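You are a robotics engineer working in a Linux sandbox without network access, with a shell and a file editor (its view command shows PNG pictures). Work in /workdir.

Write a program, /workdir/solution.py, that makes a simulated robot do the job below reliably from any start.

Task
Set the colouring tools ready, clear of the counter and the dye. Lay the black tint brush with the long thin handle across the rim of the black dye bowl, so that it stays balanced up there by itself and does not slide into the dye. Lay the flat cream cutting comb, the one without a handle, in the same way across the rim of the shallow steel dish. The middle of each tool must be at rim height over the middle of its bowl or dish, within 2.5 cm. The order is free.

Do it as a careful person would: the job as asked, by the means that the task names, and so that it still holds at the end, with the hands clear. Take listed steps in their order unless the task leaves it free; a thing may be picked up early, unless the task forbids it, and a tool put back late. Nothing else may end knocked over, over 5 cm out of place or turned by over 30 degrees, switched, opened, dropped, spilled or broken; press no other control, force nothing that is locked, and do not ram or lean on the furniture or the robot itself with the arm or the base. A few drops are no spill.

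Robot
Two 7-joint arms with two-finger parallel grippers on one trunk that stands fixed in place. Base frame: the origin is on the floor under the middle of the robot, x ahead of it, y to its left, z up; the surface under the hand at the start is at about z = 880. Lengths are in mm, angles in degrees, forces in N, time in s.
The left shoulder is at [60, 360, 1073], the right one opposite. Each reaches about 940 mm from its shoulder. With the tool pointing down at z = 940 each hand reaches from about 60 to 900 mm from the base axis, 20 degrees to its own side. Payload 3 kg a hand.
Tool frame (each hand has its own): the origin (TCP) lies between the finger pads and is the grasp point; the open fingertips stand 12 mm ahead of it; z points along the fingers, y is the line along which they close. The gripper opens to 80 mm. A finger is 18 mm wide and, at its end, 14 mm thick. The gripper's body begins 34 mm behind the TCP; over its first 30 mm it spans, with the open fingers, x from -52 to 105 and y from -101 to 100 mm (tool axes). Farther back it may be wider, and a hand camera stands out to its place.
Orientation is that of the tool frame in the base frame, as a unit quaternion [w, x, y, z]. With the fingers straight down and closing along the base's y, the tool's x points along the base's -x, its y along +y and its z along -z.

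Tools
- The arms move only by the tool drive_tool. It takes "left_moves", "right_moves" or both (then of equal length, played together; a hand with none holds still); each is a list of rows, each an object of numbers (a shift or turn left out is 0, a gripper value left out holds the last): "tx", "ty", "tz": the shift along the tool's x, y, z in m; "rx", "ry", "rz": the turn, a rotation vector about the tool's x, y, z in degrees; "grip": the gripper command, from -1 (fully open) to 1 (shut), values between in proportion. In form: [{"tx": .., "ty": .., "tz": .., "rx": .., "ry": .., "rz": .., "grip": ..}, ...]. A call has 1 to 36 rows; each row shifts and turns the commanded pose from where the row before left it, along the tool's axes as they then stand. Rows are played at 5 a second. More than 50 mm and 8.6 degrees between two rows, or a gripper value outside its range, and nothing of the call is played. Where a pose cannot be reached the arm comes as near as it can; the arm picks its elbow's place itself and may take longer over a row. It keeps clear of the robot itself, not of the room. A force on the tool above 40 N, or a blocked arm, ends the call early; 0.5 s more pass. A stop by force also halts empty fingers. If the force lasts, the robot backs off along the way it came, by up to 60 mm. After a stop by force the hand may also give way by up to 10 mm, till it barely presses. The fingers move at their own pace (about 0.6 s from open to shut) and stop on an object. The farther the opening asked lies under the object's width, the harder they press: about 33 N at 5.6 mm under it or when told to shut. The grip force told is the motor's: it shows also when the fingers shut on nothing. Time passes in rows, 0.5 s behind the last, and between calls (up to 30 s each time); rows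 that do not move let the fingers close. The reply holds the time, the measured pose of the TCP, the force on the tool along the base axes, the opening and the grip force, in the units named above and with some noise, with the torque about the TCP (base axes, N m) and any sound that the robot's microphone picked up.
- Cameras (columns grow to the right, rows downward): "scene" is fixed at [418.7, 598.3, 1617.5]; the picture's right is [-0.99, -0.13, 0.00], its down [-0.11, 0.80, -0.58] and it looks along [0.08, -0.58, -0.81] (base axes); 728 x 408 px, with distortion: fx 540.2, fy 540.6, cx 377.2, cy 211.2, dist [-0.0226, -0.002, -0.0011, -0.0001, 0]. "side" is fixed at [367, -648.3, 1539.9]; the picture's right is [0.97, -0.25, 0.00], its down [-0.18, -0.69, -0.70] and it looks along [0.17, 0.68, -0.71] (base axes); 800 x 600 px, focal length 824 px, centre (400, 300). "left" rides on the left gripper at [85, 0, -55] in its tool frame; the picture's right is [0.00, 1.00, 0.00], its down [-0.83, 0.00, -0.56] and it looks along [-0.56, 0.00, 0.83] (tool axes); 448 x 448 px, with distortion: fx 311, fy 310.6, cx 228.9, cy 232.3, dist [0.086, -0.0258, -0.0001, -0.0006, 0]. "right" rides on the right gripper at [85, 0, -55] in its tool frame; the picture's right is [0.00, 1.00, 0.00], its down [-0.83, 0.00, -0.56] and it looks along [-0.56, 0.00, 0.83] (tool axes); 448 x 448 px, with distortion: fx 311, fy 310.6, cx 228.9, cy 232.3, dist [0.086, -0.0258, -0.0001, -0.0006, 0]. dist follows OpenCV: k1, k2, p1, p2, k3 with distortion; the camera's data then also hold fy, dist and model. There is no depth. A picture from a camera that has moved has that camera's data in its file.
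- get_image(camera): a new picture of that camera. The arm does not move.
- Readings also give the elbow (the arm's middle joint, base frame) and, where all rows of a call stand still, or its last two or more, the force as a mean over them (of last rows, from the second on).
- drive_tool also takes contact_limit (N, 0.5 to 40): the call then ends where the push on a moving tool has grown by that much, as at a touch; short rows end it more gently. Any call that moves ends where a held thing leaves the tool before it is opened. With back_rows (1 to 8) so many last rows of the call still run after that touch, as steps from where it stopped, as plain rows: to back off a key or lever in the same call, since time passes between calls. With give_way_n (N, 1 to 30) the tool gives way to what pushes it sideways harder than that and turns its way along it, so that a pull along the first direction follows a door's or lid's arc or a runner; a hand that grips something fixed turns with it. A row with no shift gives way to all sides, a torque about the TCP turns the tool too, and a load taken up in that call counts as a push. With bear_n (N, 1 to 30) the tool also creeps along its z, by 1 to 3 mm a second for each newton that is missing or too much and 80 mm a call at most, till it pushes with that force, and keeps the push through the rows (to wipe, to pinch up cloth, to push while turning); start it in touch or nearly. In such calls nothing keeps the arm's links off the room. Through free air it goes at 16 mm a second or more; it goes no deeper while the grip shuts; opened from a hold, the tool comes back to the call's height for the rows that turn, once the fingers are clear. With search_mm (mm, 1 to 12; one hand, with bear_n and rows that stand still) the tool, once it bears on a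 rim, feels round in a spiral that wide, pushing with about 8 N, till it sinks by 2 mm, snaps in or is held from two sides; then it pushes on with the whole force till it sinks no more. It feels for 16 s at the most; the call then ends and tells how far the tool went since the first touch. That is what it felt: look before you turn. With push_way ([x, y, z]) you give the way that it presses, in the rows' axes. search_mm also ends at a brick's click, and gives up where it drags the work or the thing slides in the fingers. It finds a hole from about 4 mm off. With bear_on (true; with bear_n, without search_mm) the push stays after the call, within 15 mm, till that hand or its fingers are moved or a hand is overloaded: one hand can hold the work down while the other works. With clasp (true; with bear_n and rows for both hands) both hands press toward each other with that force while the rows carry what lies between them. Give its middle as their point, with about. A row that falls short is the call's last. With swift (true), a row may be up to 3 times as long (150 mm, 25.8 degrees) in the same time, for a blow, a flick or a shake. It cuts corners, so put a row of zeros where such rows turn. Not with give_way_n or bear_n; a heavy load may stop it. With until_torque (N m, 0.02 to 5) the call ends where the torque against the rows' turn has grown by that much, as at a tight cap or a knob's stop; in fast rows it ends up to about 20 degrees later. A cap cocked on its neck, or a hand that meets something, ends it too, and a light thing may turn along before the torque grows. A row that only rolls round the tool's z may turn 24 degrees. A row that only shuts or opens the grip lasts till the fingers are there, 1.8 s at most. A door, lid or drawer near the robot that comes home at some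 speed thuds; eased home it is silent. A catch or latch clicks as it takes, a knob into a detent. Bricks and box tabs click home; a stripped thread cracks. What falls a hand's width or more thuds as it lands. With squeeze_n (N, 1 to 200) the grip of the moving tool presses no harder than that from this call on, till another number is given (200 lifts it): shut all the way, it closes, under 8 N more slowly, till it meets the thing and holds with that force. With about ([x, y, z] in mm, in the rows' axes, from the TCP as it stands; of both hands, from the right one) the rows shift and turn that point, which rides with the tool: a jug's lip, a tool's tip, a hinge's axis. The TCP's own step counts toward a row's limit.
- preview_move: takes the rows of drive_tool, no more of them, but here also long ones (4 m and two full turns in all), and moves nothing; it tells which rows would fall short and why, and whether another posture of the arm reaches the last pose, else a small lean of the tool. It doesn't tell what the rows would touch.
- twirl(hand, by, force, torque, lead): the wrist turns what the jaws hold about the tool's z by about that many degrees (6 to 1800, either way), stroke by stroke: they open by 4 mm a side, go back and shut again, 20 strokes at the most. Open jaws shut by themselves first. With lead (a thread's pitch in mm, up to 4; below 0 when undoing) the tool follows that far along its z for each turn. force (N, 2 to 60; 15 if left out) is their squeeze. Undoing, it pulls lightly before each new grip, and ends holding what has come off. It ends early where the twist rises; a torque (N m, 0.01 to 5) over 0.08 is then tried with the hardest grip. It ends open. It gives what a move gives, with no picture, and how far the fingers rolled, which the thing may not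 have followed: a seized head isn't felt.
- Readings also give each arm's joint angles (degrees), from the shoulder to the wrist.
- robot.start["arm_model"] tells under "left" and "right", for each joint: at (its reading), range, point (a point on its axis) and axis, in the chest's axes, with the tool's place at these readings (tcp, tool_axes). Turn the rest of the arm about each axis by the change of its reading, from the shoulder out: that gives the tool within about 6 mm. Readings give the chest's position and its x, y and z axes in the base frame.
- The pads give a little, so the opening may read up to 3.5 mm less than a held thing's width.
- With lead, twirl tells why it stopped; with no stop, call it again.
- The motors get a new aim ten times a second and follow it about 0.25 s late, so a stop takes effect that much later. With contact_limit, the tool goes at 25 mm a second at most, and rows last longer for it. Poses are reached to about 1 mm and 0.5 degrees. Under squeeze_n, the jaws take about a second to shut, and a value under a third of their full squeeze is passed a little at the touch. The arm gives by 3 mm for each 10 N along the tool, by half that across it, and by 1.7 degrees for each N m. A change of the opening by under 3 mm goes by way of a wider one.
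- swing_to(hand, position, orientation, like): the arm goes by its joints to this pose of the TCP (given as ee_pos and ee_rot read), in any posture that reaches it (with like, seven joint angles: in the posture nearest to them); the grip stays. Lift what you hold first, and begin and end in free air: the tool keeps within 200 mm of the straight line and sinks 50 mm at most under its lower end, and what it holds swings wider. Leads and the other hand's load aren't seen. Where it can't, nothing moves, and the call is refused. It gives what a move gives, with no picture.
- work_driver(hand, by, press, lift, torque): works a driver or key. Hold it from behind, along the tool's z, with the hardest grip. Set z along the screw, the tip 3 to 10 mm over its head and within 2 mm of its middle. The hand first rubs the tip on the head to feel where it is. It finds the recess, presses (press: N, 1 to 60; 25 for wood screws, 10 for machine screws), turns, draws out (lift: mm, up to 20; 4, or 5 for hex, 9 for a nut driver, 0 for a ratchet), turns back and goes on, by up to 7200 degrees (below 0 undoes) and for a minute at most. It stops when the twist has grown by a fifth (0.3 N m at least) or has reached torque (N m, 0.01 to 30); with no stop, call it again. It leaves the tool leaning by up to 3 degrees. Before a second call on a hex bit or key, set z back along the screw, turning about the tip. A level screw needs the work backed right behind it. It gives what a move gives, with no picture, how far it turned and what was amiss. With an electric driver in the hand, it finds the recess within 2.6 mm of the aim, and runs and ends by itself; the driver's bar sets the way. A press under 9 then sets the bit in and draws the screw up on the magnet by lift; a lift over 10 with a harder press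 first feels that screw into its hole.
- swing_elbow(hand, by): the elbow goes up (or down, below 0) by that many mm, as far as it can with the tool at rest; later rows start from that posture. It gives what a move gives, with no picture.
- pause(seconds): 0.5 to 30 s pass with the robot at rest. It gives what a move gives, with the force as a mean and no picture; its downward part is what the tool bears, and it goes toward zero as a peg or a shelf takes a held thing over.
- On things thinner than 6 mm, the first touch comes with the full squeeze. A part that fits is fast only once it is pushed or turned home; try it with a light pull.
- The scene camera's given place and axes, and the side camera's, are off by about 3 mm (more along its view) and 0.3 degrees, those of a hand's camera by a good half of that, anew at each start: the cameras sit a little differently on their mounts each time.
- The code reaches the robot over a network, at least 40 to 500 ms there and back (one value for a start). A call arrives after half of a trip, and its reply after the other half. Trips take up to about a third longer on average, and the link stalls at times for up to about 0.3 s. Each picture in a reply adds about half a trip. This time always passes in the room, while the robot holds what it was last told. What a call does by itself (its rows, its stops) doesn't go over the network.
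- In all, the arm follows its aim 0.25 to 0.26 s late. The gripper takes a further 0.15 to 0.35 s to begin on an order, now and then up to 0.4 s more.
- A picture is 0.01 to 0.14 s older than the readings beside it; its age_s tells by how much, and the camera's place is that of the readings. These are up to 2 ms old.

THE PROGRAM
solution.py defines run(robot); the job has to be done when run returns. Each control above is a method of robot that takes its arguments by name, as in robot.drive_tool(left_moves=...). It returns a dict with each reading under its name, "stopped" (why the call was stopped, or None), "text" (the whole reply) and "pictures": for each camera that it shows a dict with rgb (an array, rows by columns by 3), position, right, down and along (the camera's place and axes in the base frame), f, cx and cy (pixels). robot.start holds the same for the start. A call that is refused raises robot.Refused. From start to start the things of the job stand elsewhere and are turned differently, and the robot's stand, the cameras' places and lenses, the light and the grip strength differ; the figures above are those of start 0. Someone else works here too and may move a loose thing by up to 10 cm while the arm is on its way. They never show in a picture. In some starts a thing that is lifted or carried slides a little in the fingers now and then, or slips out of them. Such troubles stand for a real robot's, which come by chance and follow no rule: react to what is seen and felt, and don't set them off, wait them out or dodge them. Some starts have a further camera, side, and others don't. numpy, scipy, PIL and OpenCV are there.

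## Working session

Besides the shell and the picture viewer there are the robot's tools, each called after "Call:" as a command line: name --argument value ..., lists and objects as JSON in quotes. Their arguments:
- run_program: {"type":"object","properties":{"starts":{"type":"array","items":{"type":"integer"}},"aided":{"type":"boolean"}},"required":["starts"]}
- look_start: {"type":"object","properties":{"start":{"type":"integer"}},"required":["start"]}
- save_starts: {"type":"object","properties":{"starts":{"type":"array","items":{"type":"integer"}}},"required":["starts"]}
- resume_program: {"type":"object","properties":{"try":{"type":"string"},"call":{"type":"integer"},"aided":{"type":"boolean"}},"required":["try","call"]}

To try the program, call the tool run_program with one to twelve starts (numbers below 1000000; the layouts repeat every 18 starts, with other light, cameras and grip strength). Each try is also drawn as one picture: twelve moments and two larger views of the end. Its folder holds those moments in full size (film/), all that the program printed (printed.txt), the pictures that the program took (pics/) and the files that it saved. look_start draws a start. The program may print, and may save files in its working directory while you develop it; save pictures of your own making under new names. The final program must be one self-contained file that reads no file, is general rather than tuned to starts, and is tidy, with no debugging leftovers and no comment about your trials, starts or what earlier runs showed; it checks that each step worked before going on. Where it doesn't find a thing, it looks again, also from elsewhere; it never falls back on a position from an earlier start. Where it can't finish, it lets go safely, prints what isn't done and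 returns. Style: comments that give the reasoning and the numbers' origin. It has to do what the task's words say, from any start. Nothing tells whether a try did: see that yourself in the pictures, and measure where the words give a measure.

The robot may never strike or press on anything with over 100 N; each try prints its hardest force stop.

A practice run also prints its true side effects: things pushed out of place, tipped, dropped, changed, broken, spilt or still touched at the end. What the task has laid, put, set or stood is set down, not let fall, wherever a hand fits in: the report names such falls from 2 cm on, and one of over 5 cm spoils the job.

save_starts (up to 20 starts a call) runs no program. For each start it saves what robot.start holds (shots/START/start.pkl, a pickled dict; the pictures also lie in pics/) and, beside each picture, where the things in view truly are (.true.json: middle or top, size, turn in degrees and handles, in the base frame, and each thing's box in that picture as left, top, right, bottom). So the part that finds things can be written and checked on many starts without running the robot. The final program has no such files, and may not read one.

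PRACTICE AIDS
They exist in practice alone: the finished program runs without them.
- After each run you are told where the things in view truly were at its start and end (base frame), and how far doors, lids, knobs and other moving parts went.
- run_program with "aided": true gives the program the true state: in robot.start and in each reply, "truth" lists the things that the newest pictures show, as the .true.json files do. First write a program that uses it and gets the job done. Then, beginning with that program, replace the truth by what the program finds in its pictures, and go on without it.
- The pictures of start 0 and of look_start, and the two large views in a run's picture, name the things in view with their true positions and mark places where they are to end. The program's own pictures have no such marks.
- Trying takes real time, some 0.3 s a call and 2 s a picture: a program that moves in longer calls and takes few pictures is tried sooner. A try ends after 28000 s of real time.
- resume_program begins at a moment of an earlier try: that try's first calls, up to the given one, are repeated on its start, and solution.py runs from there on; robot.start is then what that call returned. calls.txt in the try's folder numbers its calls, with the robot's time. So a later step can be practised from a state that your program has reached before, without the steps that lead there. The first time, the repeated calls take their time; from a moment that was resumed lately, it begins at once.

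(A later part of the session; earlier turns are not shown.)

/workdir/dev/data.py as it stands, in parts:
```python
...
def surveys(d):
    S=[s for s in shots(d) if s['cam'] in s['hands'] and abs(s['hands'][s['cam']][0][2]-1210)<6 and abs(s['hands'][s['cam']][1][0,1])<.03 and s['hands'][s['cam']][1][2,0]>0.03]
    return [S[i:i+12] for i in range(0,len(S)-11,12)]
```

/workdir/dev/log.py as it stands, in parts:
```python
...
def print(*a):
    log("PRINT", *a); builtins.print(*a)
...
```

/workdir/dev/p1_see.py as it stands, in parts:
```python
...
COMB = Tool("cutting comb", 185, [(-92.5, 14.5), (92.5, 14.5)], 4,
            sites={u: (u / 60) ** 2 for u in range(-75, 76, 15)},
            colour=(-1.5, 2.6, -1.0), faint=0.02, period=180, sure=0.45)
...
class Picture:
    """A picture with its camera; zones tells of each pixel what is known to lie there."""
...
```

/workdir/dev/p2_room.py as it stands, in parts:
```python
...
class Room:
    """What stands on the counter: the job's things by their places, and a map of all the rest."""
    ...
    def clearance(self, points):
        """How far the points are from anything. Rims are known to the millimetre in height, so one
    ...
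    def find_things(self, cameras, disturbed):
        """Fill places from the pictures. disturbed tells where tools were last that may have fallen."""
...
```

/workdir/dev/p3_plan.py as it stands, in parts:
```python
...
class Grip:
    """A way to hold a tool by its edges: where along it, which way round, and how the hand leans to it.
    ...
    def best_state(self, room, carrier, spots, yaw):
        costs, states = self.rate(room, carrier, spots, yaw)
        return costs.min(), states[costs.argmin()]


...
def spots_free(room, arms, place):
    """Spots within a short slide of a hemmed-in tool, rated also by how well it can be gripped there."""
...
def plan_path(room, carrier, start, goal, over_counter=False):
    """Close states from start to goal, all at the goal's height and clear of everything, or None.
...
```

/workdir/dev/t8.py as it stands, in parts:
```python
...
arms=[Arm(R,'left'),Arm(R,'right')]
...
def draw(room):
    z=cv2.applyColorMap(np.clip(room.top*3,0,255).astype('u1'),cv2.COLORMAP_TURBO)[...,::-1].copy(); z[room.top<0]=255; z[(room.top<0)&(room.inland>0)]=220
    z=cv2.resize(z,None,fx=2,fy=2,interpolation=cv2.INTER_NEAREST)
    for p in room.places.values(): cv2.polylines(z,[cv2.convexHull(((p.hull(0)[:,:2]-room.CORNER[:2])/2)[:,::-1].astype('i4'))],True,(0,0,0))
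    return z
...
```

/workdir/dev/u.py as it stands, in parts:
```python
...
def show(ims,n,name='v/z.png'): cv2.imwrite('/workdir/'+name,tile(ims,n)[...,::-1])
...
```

Call:
run_program --starts '[18,21,25,31,34,35]' --aided true

```text
start 18: the program ran to its end; ended at 480 s after 252 calls; force stops 0; side effects: none; picture: runs/014_start18/film.png
truly, at the start (base frame, mm): tint brush middle [550.0, -230.0, 884.0], turned -90.0 degrees; tint bowl middle [680.0, -180.0, 908.0], turned -90.0 degrees; cutting comb middle [530.0, 256.0, 882.0], turned -78.0 degrees; coin dish middle [694.0, 4.0, 895.0], turned -93.0 degrees; pomade lid middle [729.0, 235.0, 1071.0], turned -90.0 degrees; pomade tin middle [729.0, 235.0, 1057.0], turned -90.0 degrees; tin lid middle [735.0, 244.0, 1037.0], turned -122.0 degrees; alum stick middle [758.0, 288.0, 1056.0], turned -90.0 degrees; lid middle [715.0, 154.0, 1004.0], turned -124.0 degrees; lid middle [728.0, 386.0, 1010.0], turned -119.0 degrees; milk powder tin middle [735.0, 244.0, 959.0], turned -122.0 degrees; lotion bottle middle [715.0, 154.0, 944.0], turned -124.0 degrees; clipper oil bottle middle [728.0, 386.0, 949.0], turned -119.0 degrees; handled comb middle [817.0, 293.0, 987.0], turned -30.0 degrees; power strip switch middle [429.0, -317.0, 849.0], turned to 14.0 degrees (shut -14.0, open 14.0); handled comb middle [840.0, 314.0, 1003.0], turned -33.0 degrees
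truly, at the end (base frame, mm): tint brush middle [679.0, -177.0, 940.0], turned -90.0 degrees; tint bowl middle [680.0, -180.0, 908.0], turned -90.0 degrees; cutting comb middle [696.0, 6.0, 913.0], turned 9.0 degrees; coin dish middle [694.0, 4.0, 895.0], turned -93.0 degrees; lid middle [728.0, 386.0, 1010.0], turned -119.0 degrees; black hair clipper switch middle [540.0, 534.0, 920.0], slid to -0.0 (shut 0.0, open 9.0); black hair clipper taper lever middle [581.0, 464.0, 907.0], turned to -0.0 degrees (shut 0.0, open 50.0); pomade lid middle [729.0, 235.0, 1071.0], turned -90.0 degrees; black hair clipper middle [550.0, 482.0, 900.0], turned -170.0 degrees; alum stick middle [758.0, 288.0, 1056.0], turned -90.0 degrees; pomade tin middle [729.0, 235.0, 1057.0], turned -90.0 degrees; tin lid middle [735.0, 244.0, 1037.0], turned -122.0 degrees; clipper oil bottle middle [728.0, 386.0, 949.0], turned -119.0 degrees; power adapter middle [409.0, -414.0, 848.0], turned -90.0 degrees; lamp plug middle [413.0, -468.0, 850.0], turned -90.0 degrees; power strip switch middle [429.0, -317.0, 849.0], turned to 14.0 degrees (shut -14.0, open 14.0)
truly, parts that move: power strip switch turns from -14 (shut) to 14 (open) degrees: 14 at the start, 14 to 14 on the way, 14 at the end; hair spray can button slides from 0 (shut) to 3 (open) mm: -0 at the start, -0 to -0 on the way, -0 at the end; black hair clipper switch slides from 0 (shut) to 9 (open) mm: -0 at the start, -0 to -0 on the way, -0 at the end; black hair clipper taper lever turns from 0 (shut) to 50 (open) degrees: -0 at the start, -0 to -0 on the way, -0 at the end; orange hair clip jaw turns from 0 (shut) to 30 (open) degrees: -0 at the start, -0 to -0 on the way, -0 at the end; shallow plywood drawer slides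 from 0 (shut) to 260 (open) mm: 0 at the start, 0 to 0 on the way, 0 at the end

start 21: the program ran to its end; ended at 662 s after 412 calls; force stops 0; side effects: none; picture: runs/014_start21/film.png
truly, at the start (base frame, mm): tint brush middle [550.0, -180.0, 884.0], turned -90.0 degrees; tint bowl middle [680.0, -130.0, 908.0], turned -90.0 degrees; cutting comb middle [588.0, 283.0, 882.0], turned -78.0 degrees; coin dish middle [761.0, 36.0, 895.0], turned -11.0 degrees; pomade lid middle [729.0, 285.0, 1071.0], turned -90.0 degrees; pomade tin middle [729.0, 285.0, 1057.0], turned -90.0 degrees; tin lid middle [735.0, 294.0, 1037.0], turned -122.0 degrees; lid middle [715.0, 204.0, 1004.0], turned -124.0 degrees; alum stick middle [758.0, 338.0, 1056.0], turned -90.0 degrees; hair spray can button middle [832.0, 168.0, 1149.0], slid to -0.0 (shut 0.0, open 3.0); lotion bottle middle [715.0, 204.0, 944.0], turned -124.0 degrees; milk powder tin middle [735.0, 294.0, 959.0], turned -122.0 degrees; hair spray can middle [832.0, 168.0, 1010.0], turned -123.0 degrees; handled comb middle [817.0, 343.0, 987.0], turned -30.0 degrees; lid middle [728.0, 436.0, 1010.0], turned -119.0 degrees; handled comb middle [840.0, 364.0, 1003.0], turned -33.0 degrees
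truly, at the end (base frame, mm): tint brush middle [681.0, -129.0, 940.0], turned -89.0 degrees; tint bowl middle [680.0, -130.0, 908.0], turned -90.0 degrees; cutting comb middle [648.0, 259.0, 882.0], turned -81.0 degrees; coin dish middle [761.0, 36.0, 895.0], turned -11.0 degrees; pomade lid middle [729.0, 285.0, 1071.0], turned -90.0 degrees; pomade tin middle [729.0, 285.0, 1057.0], turned -90.0 degrees; lid middle [728.0, 436.0, 1010.0], turned -119.0 degrees; alum stick middle [758.0, 338.0, 1056.0], turned -90.0 degrees; tin lid middle [735.0, 294.0, 1037.0], turned -122.0 degrees; black hair clipper taper lever middle [581.0, 514.0, 907.0], turned to -0.0 degrees (shut 0.0, open 50.0); black hair clipper middle [550.0, 532.0, 900.0], turned -170.0 degrees; black hair clipper switch middle [540.0, 584.0, 920.0], slid to -0.0 (shut 0.0, open 9.0); lid middle [715.0, 204.0, 1004.0], turned -124.0 degrees; lamp plug middle [413.0, -418.0, 850.0], turned -90.0 degrees; clipper oil bottle middle [728.0, 436.0, 949.0], turned -119.0 degrees; power adapter middle [409.0, -364.0, 848.0], turned -90.0 degrees
truly, parts that move: hair spray can button slides from 0 (shut) to 3 (open) mm: -0 at the start, -0 to -0 on the way, -0 at the end; power strip switch turns from -14 (shut) to 14 (open) degrees: 14 at the start, 14 to 14 on the way, 14 at the end; black hair clipper taper lever turns from 0 (shut) to 50 (open) degrees: -0 at the start, -0 to -0 on the way, -0 at the end; black hair clipper switch slides from 0 (shut) to 9 (open) mm: -0 at the start, -0 to -0 on the way, -0 at the end; orange hair clip jaw turns from 0 (shut) to 30 (open) degrees: -0 at the start, -0 to -0 on the way, -0 at the end; shallow plywood drawer slides from 0 (shut) to 260 (open) mm: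 0 at the start, 0 to 0 on the way, 0 at the end
The cutting comb is not laid yet: it has been moved.
The cutting comb is not laid yet: there is no clear grip on it.
The cutting comb is not laid yet: there is no clear grip on it.
The cutting comb is not laid yet: there is no clear grip on it.
The cutting comb is not laid yet: there is no clear grip on it.
The cutting comb is not laid yet: there is no clear grip on it.
The cutting comb is not laid yet: there is no clear grip on it.
The cutting comb is not laid yet: there is no clear grip on it.
Not done: the cutting comb is not seen to lie across the middle of the steel dish.

start 25: the program ran to its end; ended at 1048 s after 567 calls; force stops 0; side effects: none; picture: runs/014_start25/film.png
truly, at the start (base frame, mm): tint brush middle [600.0, -180.0, 884.0], turned -90.0 degrees; tint bowl middle [730.0, -130.0, 908.0], turned -90.0 degrees; cutting comb middle [634.0, 260.0, 882.0], turned -78.0 degrees; coin dish middle [816.0, 47.0, 895.0], turned 92.0 degrees; lid middle [765.0, 204.0, 1004.0], turned -124.0 degrees; pomade lid middle [779.0, 285.0, 1071.0], turned -90.0 degrees; pomade tin middle [779.0, 285.0, 1057.0], turned -90.0 degrees; orange hair clip jaw middle [589.0, 102.0, 892.0], turned to -0.0 degrees (shut 0.0, open 30.0); tin lid middle [785.0, 294.0, 1037.0], turned -122.0 degrees; hair clip middle [590.0, 100.0, 881.0], turned -65.0 degrees; lotion bottle middle [765.0, 204.0, 944.0], turned -124.0 degrees; power strip switch middle [479.0, -267.0, 849.0], turned to 14.0 degrees (shut -14.0, open 14.0); alum stick middle [808.0, 338.0, 1056.0], turned -90.0 degrees; milk powder tin middle [785.0, 294.0, 959.0], turned -122.0 degrees; phone charger middle [456.0, -307.0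, 838.0], turned -90.0 degrees; hair spray can button middle [882.0, 167.0, 1149.0], slid to -0.0 (shut 0.0, open 3.0)
truly, at the end (base frame, mm): tint brush middle [728.0, -131.0, 940.0], turned -80.0 degrees; tint bowl middle [730.0, -130.0, 908.0], turned -90.0 degrees; cutting comb middle [819.0, 48.0, 913.0], turned 15.0 degrees; coin dish middle [816.0, 47.0, 895.0], turned 92.0 degrees; pomade lid middle [779.0, 285.0, 1071.0], turned -90.0 degrees; black hair clipper taper lever middle [631.0, 514.0, 907.0], turned to -0.0 degrees (shut 0.0, open 50.0); black hair clipper middle [600.0, 532.0, 900.0], turned -170.0 degrees; pomade tin middle [779.0, 285.0, 1057.0], turned -90.0 degrees; lid middle [778.0, 436.0, 1010.0], turned -119.0 degrees; black hair clipper switch middle [591.0, 584.0, 920.0], slid to -0.0 (shut 0.0, open 9.0); lamp plug middle [463.0, -418.0, 850.0], turned -90.0 degrees; power adapter middle [458.0, -364.0, 848.0], turned -90.0 degrees; tin lid middle [785.0, 294.0, 1037.0], turned -122.0 degrees; alum stick middle [808.0, 338.0, 1056.0], turned -90.0 degrees; phone charger middle [456.0, -307.0, 838.0], turned -90.0 degrees; power strip switch middle [479.0, -267.0, 849.0], turned to 14.0 degrees (shut -14.0, open 14.0)
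truly, parts that move: orange hair clip jaw turns from 0 (shut) to 30 (open) degrees: -0 at the start, -0 to -0 on the way, -0 at the end; power strip switch turns from -14 (shut) to 14 (open) degrees: 14 at the start, 14 to 14 on the way, 14 at the end; hair spray can button slides from 0 (shut) to 3 (open) mm: -0 at the start, -0 to -0 on the way, -0 at the end; black hair clipper taper lever turns from 0 (shut) to 50 (open) degrees: -0 at the start, -0 to -0 on the way, -0 at the end; black hair clipper switch slides from 0 (shut) to 9 (open) mm: -0 at the start, -0 to -0 on the way, -0 at the end; shallow plywood drawer slides from 0 (shut) to 260 (open) mm: 0 at the start, 0 to 0 on the way, 0 at the end
The tint brush is not laid yet: the right arm was stopped: stopped in row 13 (right hand): the held thing left the tool; the commanded pose is now the measured one.
The tint brush is not laid yet: the right arm was stopped: stopped in row 10 (right hand): the held thing left the tool; the commanded pose is now the measured one.

start 31: the program ran to its end; ended at 496 s after 245 calls; force stops 0; side effects: none; picture: runs/014_start31/film.png
truly, at the start (base frame, mm): tint brush middle [550.0, -280.0, 884.0], turned -90.0 degrees; tint bowl middle [680.0, -230.0, 908.0], turned -90.0 degrees; cutting comb middle [593.0, 195.0, 882.0], turned -78.0 degrees; coin dish middle [644.0, -19.0, 895.0], turned 87.0 degrees; pomade lid middle [729.0, 185.0, 1071.0], turned -90.0 degrees; pomade tin middle [729.0, 185.0, 1057.0], turned -90.0 degrees; tin lid middle [735.0, 194.0, 1037.0], turned -122.0 degrees; alum stick middle [758.0, 238.0, 1056.0], turned -90.0 degrees; lid middle [715.0, 104.0, 1004.0], turned -124.0 degrees; milk powder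 tin middle [735.0, 194.0, 959.0], turned -122.0 degrees; lid middle [728.0, 336.0, 1010.0], turned -119.0 degrees; lotion bottle middle [715.0, 104.0, 944.0], turned -124.0 degrees; handled comb middle [817.0, 243.0, 987.0], turned -30.0 degrees; hair spray can button middle [832.0, 67.0, 1149.0], slid to -0.0 (shut 0.0, open 3.0); handled comb middle [840.0, 264.0, 1003.0], turned -33.0 degrees; clipper oil bottle middle [728.0, 336.0, 949.0], turned -119.0 degrees
truly, at the end (base frame, mm): tint brush middle [679.0, -230.0, 940.0], turned -89.0 degrees; tint bowl middle [680.0, -230.0, 908.0], turned -90.0 degrees; cutting comb middle [645.0, -18.0, 913.0], turned 15.0 degrees; coin dish middle [644.0, -19.0, 895.0], turned 87.0 degrees; black hair clipper middle [550.0, 432.0, 900.0], turned -170.0 degrees; black hair clipper taper lever middle [581.0, 414.0, 907.0], turned to -0.0 degrees (shut 0.0, open 50.0); lid middle [728.0, 336.0, 1010.0], turned -119.0 degrees; pomade lid middle [729.0, 185.0, 1071.0], turned -90.0 degrees; alum stick middle [758.0, 238.0, 1056.0], turned -90.0 degrees; power strip switch middle [429.0, -367.0, 849.0], turned to 14.0 degrees (shut -14.0, open 14.0); pomade tin middle [729.0, 185.0, 1057.0], turned -90.0 degrees; tin lid middle [735.0, 194.0, 1037.0], turned -122.0 degrees; power adapter middle [408.0, -464.0, 848.0], turned -90.0 degrees; clipper oil bottle middle [728.0, 336.0, 949.0], turned -119.0 degrees; phone charger middle [406.0, -407.0, 838.0], turned -90.0 degrees; lamp plug middle [413.0, -518.0, 850.0], turned -90.0 degrees
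truly, parts that move: hair spray can button slides from 0 (shut) to 3 (open) mm: -0 at the start, -0 to -0 on the way, -0 at the end; black hair clipper taper lever turns from 0 (shut) to 50 (open) degrees: -0 at the start, -0 to -0 on the way, -0 at the end; power strip switch turns from -14 (shut) to 14 (open) degrees: 14 at the start, 14 to 14 on the way, 14 at the end; orange hair clip jaw turns from 0 (shut) to 30 (open) degrees: -0 at the start, -0 to -0 on the way, -0 at the end; black hair clipper switch slides from 0 (shut) to 9 (open) mm: -0 at the start, -0 to -0 on the way, -0 at the end; shallow plywood drawer slides from 0 (shut) to 260 (open) mm: 0 at the start, 0 to 0 on the way, 0 at the end

start 34: the program ran to its end; ended at 508 s after 249 calls; force stops 0; side effects: none; picture: runs/014_start34/film.png
truly, at the start (base frame, mm): tint brush middle [650.0, -280.0, 884.0], turned -90.0 degrees; tint bowl middle [780.0, -230.0, 908.0], turned -90.0 degrees; cutting comb middle [677.0, 188.0, 882.0], turned -78.0 degrees; coin dish middle [811.0, -3.0, 895.0], turned 178.0 degrees; pomade lid middle [829.0, 185.0, 1071.0], turned -90.0 degrees; pomade tin middle [829.0, 185.0, 1057.0], turned -90.0 degrees; tin lid middle [835.0, 194.0, 1037.0], turned -122.0 degrees; lid middle [815.0, 104.0, 1004.0], turned -124.0 degrees; alum stick middle [858.0, 238.0, 1056.0], turned -90.0 degrees; power strip switch middle [529.0, -367.0, 849.0], turned to 14.0 degrees (shut -14.0, open 14.0); lid middle [828.0, 336.0, 1010.0], turned -119.0 degrees; milk powder tin middle [835.0, 194.0, 959.0], turned -122.0 degrees; phone charger middle [506.0, -407.0, 838.0], turned -90.0 degrees; lotion bottle middle [815.0, 104.0, 944.0], turned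 -124.0 degrees; power adapter middle [508.0, -464.0, 848.0], turned -90.0 degrees; orange hair clip jaw middle [639.0, 2.0, 892.0], turned to -0.0 degrees (shut 0.0, open 30.0)
truly, at the end (base frame, mm): tint brush middle [780.0, -232.0, 940.0], turned -89.0 degrees; tint bowl middle [780.0, -230.0, 908.0], turned -90.0 degrees; cutting comb middle [815.0, -6.0, 913.0], turned -5.0 degrees; coin dish middle [811.0, -3.0, 895.0], turned 179.0 degrees; black hair clipper middle [650.0, 432.0, 900.0], turned -170.0 degrees; power strip switch middle [529.0, -367.0, 849.0], turned to 14.0 degrees (shut -14.0, open 14.0); power adapter middle [508.0, -464.0, 848.0], turned -90.0 degrees; phone charger middle [506.0, -407.0, 838.0], turned -90.0 degrees; lamp plug middle [513.0, -518.0, 850.0], turned -90.0 degrees; lid middle [828.0, 336.0, 1010.0], turned -119.0 degrees; pomade lid middle [829.0, 185.0, 1071.0], turned -90.0 degrees; alum stick middle [858.0, 238.0, 1056.0], turned -90.0 degrees; pomade tin middle [829.0, 185.0, 1057.0], turned -90.0 degrees; tin lid middle [835.0, 194.0, 1037.0], turned -122.0 degrees; neck trimmer middle [633.0, 685.0, 897.0], turned -99.0 degrees; clipper oil bottle middle [828.0, 336.0, 949.0], turned -119.0 degrees
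truly, parts that move: power strip switch turns from -14 (shut) to 14 (open) degrees: 14 at the start, 14 to 14 on the way, 14 at the end; orange hair clip jaw turns from 0 (shut) to 30 (open) degrees: -0 at the start, -0 to -0 on the way, -0 at the end; hair spray can button slides from 0 (shut) to 3 (open) mm: -0 at the start, -0 to -0 on the way, -0 at the end; black hair clipper taper lever turns from 0 (shut) to 50 (open) degrees: -0 at the start, -0 to -0 on the way, -0 at the end; black hair clipper switch slides from 0 (shut) to 9 (open) mm: -0 at the start, -0 to -0 on the way, -0 at the end; shallow plywood drawer slides from 0 (shut) to 260 (open) mm: 0 at the start, 0 to 0 on the way, 0 at the end

start 35: the program ran to its end; ended at 703 s after 386 calls; force stops 0; side effects: none; picture: runs/014_start35/film.png
truly, at the start (base frame, mm): tint brush middle [650.0, -230.0, 884.0], turned -90.0 degrees; tint bowl middle [780.0, -180.0, 908.0], turned -90.0 degrees; cutting comb middle [652.0, 271.0, 882.0], turned -78.0 degrees; coin dish middle [848.0, -14.0, 895.0], turned 7.0 degrees; power strip switch middle [529.0, -317.0, 849.0], turned to 14.0 degrees (shut -14.0, open 14.0); phone charger middle [506.0, -357.0, 838.0], turned -90.0 degrees; power adapter middle [508.0, -414.0, 848.0], turned -90.0 degrees; lamp plug middle [513.0, -468.0, 850.0], turned -90.0 degrees; orange hair clip jaw middle [639.0, 52.0, 892.0], turned to -0.0 degrees (shut 0.0, open 30.0); hair clip middle [640.0, 50.0, 881.0], turned -65.0 degrees; pomade lid middle [829.0, 235.0, 1071.0], turned -90.0 degrees; lid middle [815.0, 154.0, 1004.0], turned -124.0 degrees; pomade tin middle [829.0, 235.0, 1057.0], turned -90.0 degrees; tin lid middle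 [835.0, 244.0, 1037.0], turned -122.0 degrees; lotion bottle middle [815.0, 154.0, 944.0], turned -124.0 degrees; alum stick middle [858.0, 288.0, 1056.0], turned -90.0 degrees
truly, at the end (base frame, mm): tint brush middle [781.0, -179.0, 940.0], turned -94.0 degrees; tint bowl middle [780.0, -180.0, 908.0], turned -90.0 degrees; cutting comb middle [849.0, -12.0, 913.0], turned 65.0 degrees; coin dish middle [848.0, -14.0, 895.0], turned 7.0 degrees; black hair clipper switch middle [640.0, 534.0, 920.0], slid to -0.0 (shut 0.0, open 9.0); black hair clipper middle [650.0, 482.0, 900.0], turned -170.0 degrees; power adapter middle [508.0, -414.0, 848.0], turned -90.0 degrees; lamp plug middle [513.0, -468.0, 850.0], turned -90.0 degrees; black hair clipper taper lever middle [681.0, 464.0, 907.0], turned to -0.0 degrees (shut 0.0, open 50.0); power strip switch middle [529.0, -317.0, 849.0], turned to 14.0 degrees (shut -14.0, open 14.0); phone charger middle [506.0, -357.0, 838.0], turned -90.0 degrees; lid middle [828.0, 386.0, 1010.0], turned -119.0 degrees; pomade lid middle [829.0, 235.0, 1071.0], turned -90.0 degrees; pomade tin middle [829.0, 235.0, 1057.0], turned -90.0 degrees; alum stick middle [858.0, 288.0, 1056.0], turned -90.0 degrees; tin lid middle [835.0, 244.0, 1037.0], turned -122.0 degrees
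truly, parts that move: power strip switch turns from -14 (shut) to 14 (open) degrees: 14 at the start, 14 to 14 on the way, 14 at the end; orange hair clip jaw turns from 0 (shut) to 30 (open) degrees: -0 at the start, -0 to -0 on the way, -0 at the end; black hair clipper switch slides from 0 (shut) to 9 (open) mm: -0 at the start, -0 to -0 on the way, -0 at the end; black hair clipper taper lever turns from 0 (shut) to 50 (open) degrees: -0 at the start, -0 to -0 on the way, -0 at the end; hair spray can button slides from 0 (shut) to 3 (open) mm: -0 at the start, -0 to -0 on the way, -0 at the end; shallow plywood drawer slides from 0 (shut) to 260 (open) mm: 0 at the start, 0 to 0 on the way, 0 at the end
The cutting comb is not laid yet: the cutting comb is not to be seen.
```

```bash
cd /workdir; grep -v "^   #" runs/014_start21/log.txt | cut -c1-220 | head -60; echo ======; grep -v "^   #" runs/014_start35/log.txt | cut -c1-220
```

```text
FOUND #32 10s 6 []
     dye bowl [ 681. -132.  936.] h 0 p 0 score 0.83  [ 680. -130.  908.  -90.    0.]
     steel dish [763.  35. 911.] h 0 p 0 score 0.76  [761.  36. 895. -11.   0.]
     cutting comb [588. 279. 880.] h 102 p 0 score 0.78  [588. 283. 882. -78.   0.]
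     tint brush [ 552. -181.  880.] h 271 p 0 score 0.78  [ 550. -180.  884.  -90.    0.]
SHIFTED steel dish 233.8120302308765
PLAN 1.7s ('left', (75, 0), 'tilt', 10, 10, ([588., 279., 880., 102.]), 43, ([ 747.,   13.,  911., -170.]))
VIEW 0.1s [ 713. -325. 1210.   82.  -16.]
FITS steel dish True here 0.71 [0. 3.] [('0.29', ([ -4., -28.]))]
   TRUTH #37 cutting comb [648. 259. 882. -81.   0.]
FITS comb False 97.75
PRINT The cutting comb is not laid yet: it has been moved.
FOUND #76 10s 6 []
     dye bowl [ 681. -132.  936.] h 0 p 0 score 0.84  [ 680. -130.  908.  -90.    0.]
     steel dish [763.  35. 911.] h 0 p 0 score 0.76  [761.  36. 895. -11.   0.]
     cutting comb [649. 256. 880.] h 99 p 0 score 0.66  [648. 259. 882. -81.   0.]
     tint brush [ 552. -182.  880.] h 271 p 0 score 0.78  [ 550. -180.  884.  -90.    0.]
SHIFTED steel dish 233.8120302308765
PLAN 0.4s None
PLAN 0.5s None
PLAN 1.2s None
PRINT The cutting comb is not laid yet: there is no clear grip on it.
FOUND #109 10s 6 []
     dye bowl [ 681. -133.  936.] h 0 p 0 score 0.83  [ 680. -130.  908.  -90.    0.]
     steel dish [763.  34. 911.] h 0 p 0 score 0.76  [761.  36. 895. -11.   0.]
     cutting comb [649. 256. 880.] h 99 p 0 score 0.66  [648. 259. 882. -81.   0.]
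     tint brush [ 552. -182.  880.] h 271 p 0 score 0.80  [ 550. -180.  884.  -90.    0.]
SHIFTED steel dish 233.8120302308765
PLAN 0.4s None
PLAN 0.5s None
PLAN 0.9s None
PRINT The cutting comb is not laid yet: there is no clear grip on it.
FOUND #143 10s 6 []
     dye bowl [ 681. -132.  936.] h 0 p 0 score 0.84  [ 680. -130.  908.  -90.    0.]
     steel dish [763.  34. 911.] h 0 p 0 score 0.74  [761.  36. 895. -11.   0.]
     cutting comb [649. 256. 880.] h 99 p 0 score 0.67  [648. 259. 882. -81.   0.]
     tint brush [ 552. -181.  880.] h 271 p 0 score 0.79  [ 550. -180.  884.  -90.    0.]
SHIFTED steel dish 233.8120302308765
PLAN 0.6s None
PLAN 0.5s None
PLAN 1.5s None
PRINT The cutting comb is not laid yet: there is no clear grip on it.
FOUND #175 11s 6 []
     dye bowl [ 681. -132.  936.] h 0 p 0 score 0.83  [ 680. -130.  908.  -90.    0.]
     steel dish [763.  35. 911.] h 0 p 0 score 0.77  [761.  36. 895. -11.   0.]
     cutting comb [648. 256. 880.] h 99 p 0 score 0.67  [648. 259. 882. -81.   0.]
     tint brush [ 552. -181.  880.] h 271 p 0 score 0.80  [ 550. -180.  884.  -90.    0.]
SHIFTED steel dish 233.8120302308765
PLAN 0.6s None
PLAN 0.7s None
PLAN 1.2s None
PRINT The cutting comb is not laid yet: there is no clear grip on it.
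FOUND #207 11s 6 []
     dye bowl [ 681. -133.  936.] h 0 p 0 score 0.83  [ 680. -130.  908.  -90.    0.]
     steel dish [763.  34. 911.] h 0 p 0 score 0.76  [761.  36. 895. -11.   0.]
     cutting comb [648. 256. 880.] h 99 p 0 score 0.67  [648. 259. 882. -81.   0.]
     tint brush [ 552. -181.  880.] h 271 p 0 score 0.78  [ 550. -180.  884.  -90.    0.]
SHIFTED steel dish 233.8120302308765
PLAN 0.7s None
PLAN 0.7s None
======
FOUND #32 10s 6 []
     dye bowl [ 781. -183.  936.] h 0 p 0 score 0.83  [ 780. -180.  908.  -90.    0.]
     steel dish [850. -15. 911.] h 0 p 0 score 0.68  [848. -14. 895.   7.   0.]
     cutting comb [650. 271. 880.] h 102 p 0 score 0.60  [652. 271. 882. -78.   0.]
     tint brush [ 650. -230.  880.] h 270 p 0 score 0.78  [ 650. -230.  884.  -90.    0.]
SHIFTED steel dish 8.217570905597215
PLAN 0.8s None
PLAN 0.8s ('left', (45, 180), 'tilt', 0, 0, ([650., 271., 880., -78.]), 4, ([652., 232., 880., -60.]))
FITS comb True 0.0
   TRUTH #42 cutting comb [652. 270. 923. -77.   0.]
   TRUTH #43 cutting comb [655. 232. 923. -59.   1.]
   TRUTH #44 cutting comb [654. 232. 898. -59.   1.]
   TRUTH #45 cutting comb [654. 231. 883. -59.   0.]
FOUND #83 10s 6 []
     dye bowl [ 781. -183.  936.] h 0 p 0 score 0.84  [ 780. -180.  908.  -90.    0.]
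     steel dish [850. -15. 911.] h 0 p 0 score 0.68  [848. -14. 895.   7.   0.]
     cutting comb [653. 232. 880.] h 121 p 0 score 0.77  [654. 231. 883. -59.   0.]
     tint brush [ 650. -230.  880.] h 270 p 0 score 0.83  [ 650. -230.  884.  -90.    0.]
SHIFTED steel dish 8.217570905597215
PLAN 1.2s ('left', (75, 180), 'tilt', -20, -20, ([653., 232., 880., -59.]), 21, ([876., -11., 911.,  15.]))
VIEW 0.1s [ 700. -555. 1210.   74.  -25.]
FITS steel dish True here 0.73 [0. 0.] [('0.18', ([98., 62.]))]
FITS comb True 0.0
   TRUTH #95 cutting comb [656. 230. 954. -59.   0.]
   TRUTH #96 cutting comb [880. -10. 953.  15.   0.]
   TRUTH #97 cutting comb [879. -11. 927.  15.   0.]
   TRUTH #98 cutting comb [879. -10. 913.  15.   0.]
STILL True
FOUND #136 10s 6 []
     dye bowl [ 781. -183.  936.] h 0 p 0 score 0.84  [ 780. -180.  908.  -90.    0.]
     steel dish [850. -15. 911.] h 0 p 0 score 0.51  [848. -14. 895.   7.   0.]
     tint brush [ 650. -230.  880.] h 269 p 0 score 0.81  [ 650. -230.  884.  -90.    0.]
FOUND #188 52s 18 ['cutting comb']
     dye bowl [ 781. -182.  936.] h 0 p 0 score 0.81  [ 780. -180.  908.  -90.    0.]
     steel dish [849. -15. 911.] h 0 p 0 score 0.49  [848. -14. 895.   7.   0.]
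     tint brush [ 650. -230.  880.] h 270 p 0 score 0.79  [ 650. -230.  884.  -90.    0.]
PRINT The cutting comb is not laid yet: the cutting comb is not to be seen.
FOUND #220 10s 6 []
     dye bowl [ 781. -183.  936.] h 0 p 0 score 0.85  [ 780. -180.  908.  -90.    0.]
     steel dish [849. -15. 911.] h 0 p 0 score 0.50  [848. -14. 895.   7.   0.]
     cutting comb [877. -12. 911.] h 15 p 0 score 0.52  [879. -10. 913.  15.   0.]
     tint brush [ 650. -230.  880.] h 269 p 0 score 0.80  [ 650. -230.  884.  -90.    0.]
PLAN 0.7s ('right', (-75, 0), 'tilt', -20, -20, ([877., -12., 911.,  15.]), 6, ([849., -15., 911.,  65.]))
VIEW 0.1s [ 649.  165. 1210.  -42.   -9.]
FITS steel dish True here 0.69 [-2. -1.] [('0.27', ([30., 62.]))]
FITS comb True 0.0
   TRUTH #232 cutting comb [879. -11. 953.  15.   0.]
   TRUTH #233 cutting comb [851. -12. 955.  65.   0.]
   TRUTH #234 cutting comb [851. -13. 929.  65.   0.]
   TRUTH #235 cutting comb [851. -12. 913.  65.   0.]
STILL True
FOUND #274 12s 6 []
     dye bowl [ 781. -183.  936.] h 0 p 0 score 0.84  [ 780. -180.  908.  -90.    0.]
     steel dish [850. -16. 911.] h 0 p 0 score 0.55  [848. -14. 895.   7.   0.]
     cutting comb [850. -12. 911.] h 65 p 0 score 0.66  [851. -12. 913.  65.   0.]
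     tint brush [ 650. -230.  880.] h 271 p 0 score 0.82  [ 650. -230.  884.  -90.    0.]
SHIFTED dye bowl 320.9819935354759
PLAN 0.4s ('right', (60, 180), 'tilt', 0, 0, ([ 650., -230.,  880.,   91.]), 10, ([ 802., -200.,  936.,   85.]))
VIEW 0.1s [ 681.   57. 1210.  -67.  -10.]
FITS dye bowl True here 0.83 [-2.  0.] [('0.28', ([-6., 46.]))]
FITS tint brush True here 0.46 [3. 3.] [('0.31', ([  8., -33.]))]
   TRUTH #287 tint brush [ 650. -227.  980.  -90.    0.]
   TRUTH #288 tint brush [ 802. -197.  982.  -95.    1.]
   TRUTH #289 tint brush [ 802. -197.  957.  -95.    1.]
   TRUTH #290 tint brush [ 802. -196.  940.  -95.    1.]
STILL True
FOUND #329 11s 6 []
     dye bowl [ 781. -182.  936.] h 0 p 0 score 0.79  [ 780. -180.  908.  -90.    0.]
     steel dish [850. -16. 911.] h 0 p 0 score 0.53  [848. -14. 895.   7.   0.]
     cutting comb [851. -11. 911.] h 65 p 0 score 0.61  [851. -12. 913.  65.   0.]
     tint brush [ 807. -198.  936.] h 265 p 0 score 0.69  [ 802. -196.  940.  -95.    1.]
PLAN 0.4s ('right', (60, 180), 'tilt', 0, 0, ([ 807., -198.,  936.,   85.]), 3, ([ 781., -182.,  936.,   85.]))
VIEW 0.1s [ 631.   -2. 1210.  -50.   -8.]
FITS dye bowl True here 0.81 [-3.  0.] [('0.32', ([-16.,  42.]))]
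FITS tint brush True here 0.75 [-3.  8.] [('0.45', ([ -6., -30.]))]
   TRUTH #343 tint brush [ 804. -196.  977.  -94.    0.]
   TRUTH #344 tint brush [ 805. -194.  982.  -94.    0.]
   TRUTH #345 tint brush [ 781. -179.  981.  -94.    0.]
   TRUTH #346 tint brush [ 781. -178.  957.  -94.    0.]
   TRUTH #347 tint brush [ 781. -179.  940.  -94.    0.]
STILL True
FOUND #386 10s 6 []
     dye bowl [ 781. -182.  936.] h 0 p 0 score 0.73  [ 780. -180.  908.  -90.    0.]
     steel dish [850. -16. 911.] h 0 p 0 score 0.55  [848. -14. 895.   7.   0.]
     cutting comb [850. -12. 911.] h 65 p 0 score 0.64  [851. -12. 913.  65.   0.]
     tint brush [ 786. -181.  936.] h 267 p 0 score 0.67  [ 781. -179.  940.  -94.    0.]
real time 692.3893308639526
```

View /workdir/runs/014_start21/film.png

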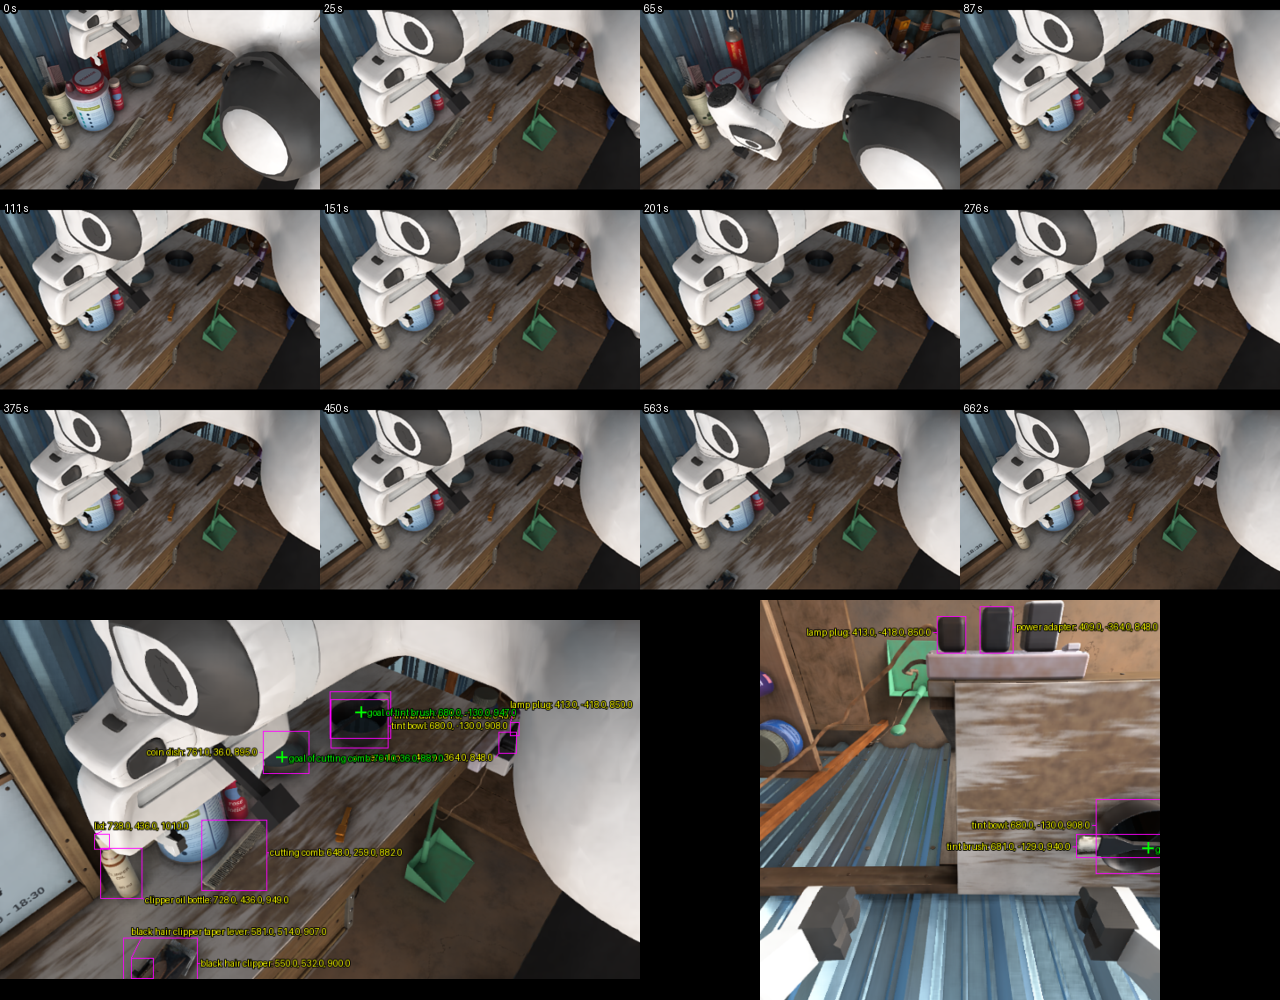

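```bash
cd /workdir; cat dev/t8.py; cat dev/data.py; cat dev/t7.py
```

```text
# offline planner test: t8.py seed count displacement [layouts]
import os,sys,time,json; sys.path.insert(0,'dev')
from data import *
import u
exec(''.join(open(f'dev/{f}.py').read() for f in('p1_see','p2_room','p3_plan','p4_do')))
TH={'brush':BRUSH,'comb':COMB,'bowl':BOWL,'dish':DISH}
class R:
    start=pickle.load(open('shots/0/start.pkl','rb'))
arms=[Arm(R,'left'),Arm(R,'right')]
def place(th,v): return Place(th,[v[0],v[1],th.rim_z if th.round else 880],v[3])
def base_room(d='runs/006_start26'):
    s=surveys(d)[0]; cams=[[Picture(x['data'],x['hands'][c]) for x in s if x['cam']==c] for c in('left','right')]
    room=Room([p for c in cams for p in zip(c,c[1:])]); T=s[-1]['T']
    for n,th in TH.items(): room.places[th]=place(th,T[n])
    room.map_clutter(); return room,T['bowl'][:2]
def layout(room,b0,s):
    T={NM[t['name']]:np.array(t['centre']+[t['yaw']]) for f in glob.glob(f'shots/{s}/pics/*.true.json') for t in json.load(open(f))['things'] if t['name'] in NM}
    room.CORNER=Room.CORNER+[*(T['bowl'][:2]-b0),0]; room.places={th:place(th,T[n]) for n,th in TH.items()}
def draw(room):
    z=cv2.applyColorMap(np.clip(room.top*3,0,255).astype('u1'),cv2.COLORMAP_TURBO)[...,::-1].copy(); z[room.top<0]=255; z[(room.top<0)&(room.inland>0)]=220
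    z=cv2.resize(z,None,fx=2,fy=2,interpolation=cv2.INTER_NEAREST)
    for p in room.places.values(): cv2.polylines(z,[cv2.convexHull(((p.hull(0)[:,:2]-room.CORNER[:2])/2)[:,::-1].astype('i4'))],True,(0,0,0))
    return z
def dots(z,room,P,c):
    for p in ((P.reshape(-1,3)[:,:2]-room.CORNER[:2])/2).astype(int):
        if 0<=p[0]<z.shape[0] and 0<=p[1]<z.shape[1]: z[p[0],p[1]]=c
def shove(room,th,rng,most):
    old=room.places.pop(th)
    for _ in range(300):
        a=rng.uniform(0,6.3); p=Place(th,old.position+rng.uniform(.4,1)*most*np.array([np.cos(a),np.sin(a),0]),old.heading+rng.uniform(-8,8))
        pts=p.position+(np.pad(th.points,((0,0),(0,1)))+[0,0,880-th.rim_z] if th.round else th.footprint@p.axes.T)
        if room.clearance(pts).min()>6 and room.inland[room.cells(pts[:,:2])].min()>3: room.places[th]=p; return
    room.places[th]=old
def play(room,z,tag):
    out=tag
    for tool,ves in JOBS:
        for k in range(3):
            t=time.time(); pl,rim=room.places.pop(tool),room.places[ves]
            direct=plan_transfer(room,arms,pl,spots_across(rim),collections.Counter()); plan=direct or plan_transfer(room,arms,pl,spots_aside(room,tool,rim.position),collections.Counter()) or plan_transfer(room,arms,pl,spots_free(room,arms,pl),collections.Counter(),True)
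            if not plan: out+=f' | {tool.name[-5:]} NONE'; room.places[tool]=pl; break
            g,pick,way,lay=plan; gap=lambda c,s: room.clearance(c.carried([s],c.points)).min()
            pose=g.empty.pose(pick)+[0,0,HOVER,0,0]; ok=plan_path(room,Carrier(g.arm,pose[4],g.opening),g.arm.rest[:4],pose[:4]) is not None
            pose=g.loaded.pose(lay)+[0,0,HOVER,0,0]; ok2=plan_path(room,Carrier(g.arm,pose[4],g.opening),pose[:4],np.r_[g.arm.rest[:2],pose[2],0]) is not None
            out+=' | %s%s %s%d/%d/%d y%.0f>%.0f gap%.0f,%.0f%s%s%s'%(tool.name[-5:],'' if direct else ' SLIDE%s'%np.round(lay[:2]-pick[:2]).astype(int) if g.sliding else ' ASIDE',g.arm.name[0],*g.key[2:],g.loaded.tilt,pick[3],lay[3],gap(g.empty,pick),gap(g.loaded,lay),' OFF' if direct and np.linalg.norm(lay[:3]-rim.position)>1 else '','' if ok else ' NOGLIDE','' if ok2 else ' NOBACK')
            dots(z,room,g.empty.carried([pick],g.empty.points),(0,0,255)); dots(z,room,g.loaded.carried([lay],g.loaded.points),(0,150,0)); dots(z,room,way[:,:3],(255,0,255))
            if direct:
                w=arms[g.arm is arms[0]]; v=plan_viewpoint(room,w,rim,g.loaded,np.vstack([way,lay])); c=Carrier(w,v[4],80); dots(z,room,c.carried([v[:4]],c.points),(255,128,0))
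                out+=' v%s'%np.round(v[[0,1,3,4]]).astype(int)
            out+=' %.0fs'%(time.time()-t)
            room.places[tool]=Place(tool,lay[:3],lay[3]-g.flip)
            if direct: break
    print(out,flush=True)
if __name__=='__main__':
    rng=np.random.default_rng(int(sys.argv[1])); n=int(sys.argv[2]); most=float(sys.argv[3]); room,b0=base_room(); ims=[]
    for s in [int(a) for a in sys.argv[4:]] or range(18):
        for k in range(n):
            layout(room,b0,s); tag=str(s)
            if most:
                nm=os.environ.get('NM') or list(TH)[rng.integers(4)]; p0=room.places[TH[nm]].position; shove(room,TH[nm],rng,most); tag+=' %s%s'%(nm,np.round(room.places[TH[nm]].position-p0)[:2].astype(int))
            z=draw(room); play(room,z,tag); cv2.putText(z,tag,(5,25),0,.7,(0,0,0),2); ims.append(z[:,40:-40])
    pickle.dump(ims,open(f'v/t8_{sys.argv[1]}.pkl','wb')); u.show(ims[:6],3)
# collects pictures with truth and arm state from logs
import sys,pickle,glob,numpy as np
from scipy.spatial.transform import Rotation
NM={'tint brush':'brush','cutting comb':'comb','tint bowl':'bowl','coin dish':'dish'}
def shots(d):
    start,L=pickle.load(open(d+'/log.pkl','rb')); last=start; T={}; out=[]
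    for n,name,k,r in L:
        if 'left_ee_pos' in r: last=r
        for t in r.get('truth',[]):
            if t['name'] in NM: T[NM[t['name']]]=np.array(t['centre']+[t['yaw'],t['tilt']])
        if name=='get_image':
            H={}
            for h in('left','right'):
                w,x,y,z=last[h+'_ee_rot']; H[h]=(np.array(last[h+'_ee_pos']),Rotation.from_quat([x,y,z,w]).as_matrix(),last[h+'_grip_width'])
            out.append(dict(n=n,cam=k['camera'],data=r['pictures'][k['camera']],hands=H,T=dict(T),run=d))
    return out
def surveys(d):
    S=[s for s in shots(d) if s['cam'] in s['hands'] and abs(s['hands'][s['cam']][0][2]-1210)<6 and abs(s['hands'][s['cam']][1][0,1])<.03 and s['hands'][s['cam']][1][2,0]>0.03]
    return [S[i:i+12] for i in range(0,len(S)-11,12)]
import sys,time; sys.path.insert(0,'dev')
from data import *
import u
exec(''.join(open(f'dev/{f}.py').read() for f in('p1_see','p2_room')))
def mk(d,w=80):
    y=d['right']; x=-0.827*d['down']-0.5621*d['along']; z=np.cross(x,y); R=np.stack([x,y,z],1)
    return Picture(d,(d['position']-R@[85,0,-55],R,w))
TH={'brush':BRUSH,'comb':COMB,'bowl':BOWL,'dish':DISH}
def get(spec):
    d,k=spec.split(':'); d='runs/'+d
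    if '003_' in d:
        V,T=u.survey(d); return [[mk(p) for p in V[c]] for c in V],{NM[k]:np.array(t['centre']+[t['yaw'],t['tilt']]) for k,t in T.items() if k in NM}
    S=surveys(d); s=sum([S[int(i)] for i in k.split(',')],[])
    return [[Picture(x['data'],x['hands'][c]) for x in s if x['cam']==c] for c in('left','right')],s[-1]['T']
def pairs(cams): return [(a,b) for row in cams for a,b in zip(row,row[1:]) if np.linalg.norm(a.position-b.position)<90]
_refine=refine; ALL=[]
def refine(c,p,l):
    r=_refine(c,p,l); ALL.append(r); return r
def report(spec,room,T):
    o=spec
    for n,th in TH.items():
        t=T[n]; p=room.places.get(th)
        def false(q):
            d=(q.position-t[:3])@turn_z(t[3]); return np.hypot(*d[:2])>20 if th.round else not(abs(d[0])<190 and abs(d[1])<45)
        f=max([q.score for q in ALL if q.thing is th and false(q)],default=0)
        if p is None: o+=f' | {n} NONE/{f:.2f}'; continue
        o+=' | %s %.2f/%.2f e%.0f'%(n,p.score,f,np.linalg.norm((p.position-t[:3])[:2]))
        if not th.round: o+=' z%.0f h%.0f'%(p.position[2]+(4 if th is BRUSH else 2)-t[2],(p.heading-t[3]+th.period/2)%th.period-th.period/2)+('R' if t[2]>900 else '')+(' p%.0f/%.0f'%(p.pitch,t[4]) if p.pitch or t[4]>1 else '')
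    ALL.clear(); return o
if __name__=='__main__':
  for spec in sys.argv[1:]:
    cams,T=get(spec); t=time.time(); room=Room(pairs(cams)); room.find_things(cams,{})
    print(report(spec,room,T),'%.0fs'%(time.time()-t),flush=True)
```

```bash
cd /workdir; cat > dev/t14.py <<'E'
# replay a logged survey and explain the sliding plan: t14.py run idx
import sys; sys.path.insert(0,'dev')
from t8 import *
d='runs/'+sys.argv[1]; S=surveys(d); s=S[int(sys.argv[2])]
cams=[[Picture(x['data'],x['hands'][c]) for x in s if x['cam']==c] for c in('left','right')]
room=Room([p for c in cams for p in zip(c,c[1:])]); room.find_things(cams,{})
z=draw(room); pl=room.places.pop(COMB); print(pl.position,pl.heading)
here=np.array([[*pl.position,pl.heading,0]])
print('footprint gap',room.clearance(pl.position+COMB.footprint@pl.axes.T).min())
spots=spots_free(room,arms,pl); o=np.argsort(spots[:,4]); print('spots',np.isfinite(spots[:,4]).sum(),np.round(spots[o[:5]],1))
for arm,site,flip,tilt in itertools.product(arms[:1],COMB.sites,range(0,360,90),range(-20,21,10)):
    g=Grip(arm,pl,site,flip,tilt,True); c,p=g.best_state(room,g.empty,here,0)
    if np.isfinite(c):
        lc,lay=g.best_state(room,g.loaded,spots,p[3]); way=plan_path(room,g.drooping,p,np.r_[lay[:2],880,lay[3]],True) if np.isfinite(lc) else None
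        print(site,flip,tilt,round(c,1),np.round(p),round(lc,1),np.round(lay),way is not None)
u.show([cv2.resize(z[60:330,300:680],None,fx=3,fy=3,interpolation=0)],1)
E
OMP_NUM_THREADS=1 python3 dev/t14.py 014_start21 1
```

```text
[649.1        255.76994681 880.        ] 99.0
footprint gap 0.0
spots 48 [[556.  280.  880.   99.    6. ]
 [540.  296.  880.   99.    6.5]
 [540.  280.  880.   99.    6.7]
 [620.  136.  880.   99.    6.9]
 [572.  280.  880.   99.    7. ]]
```

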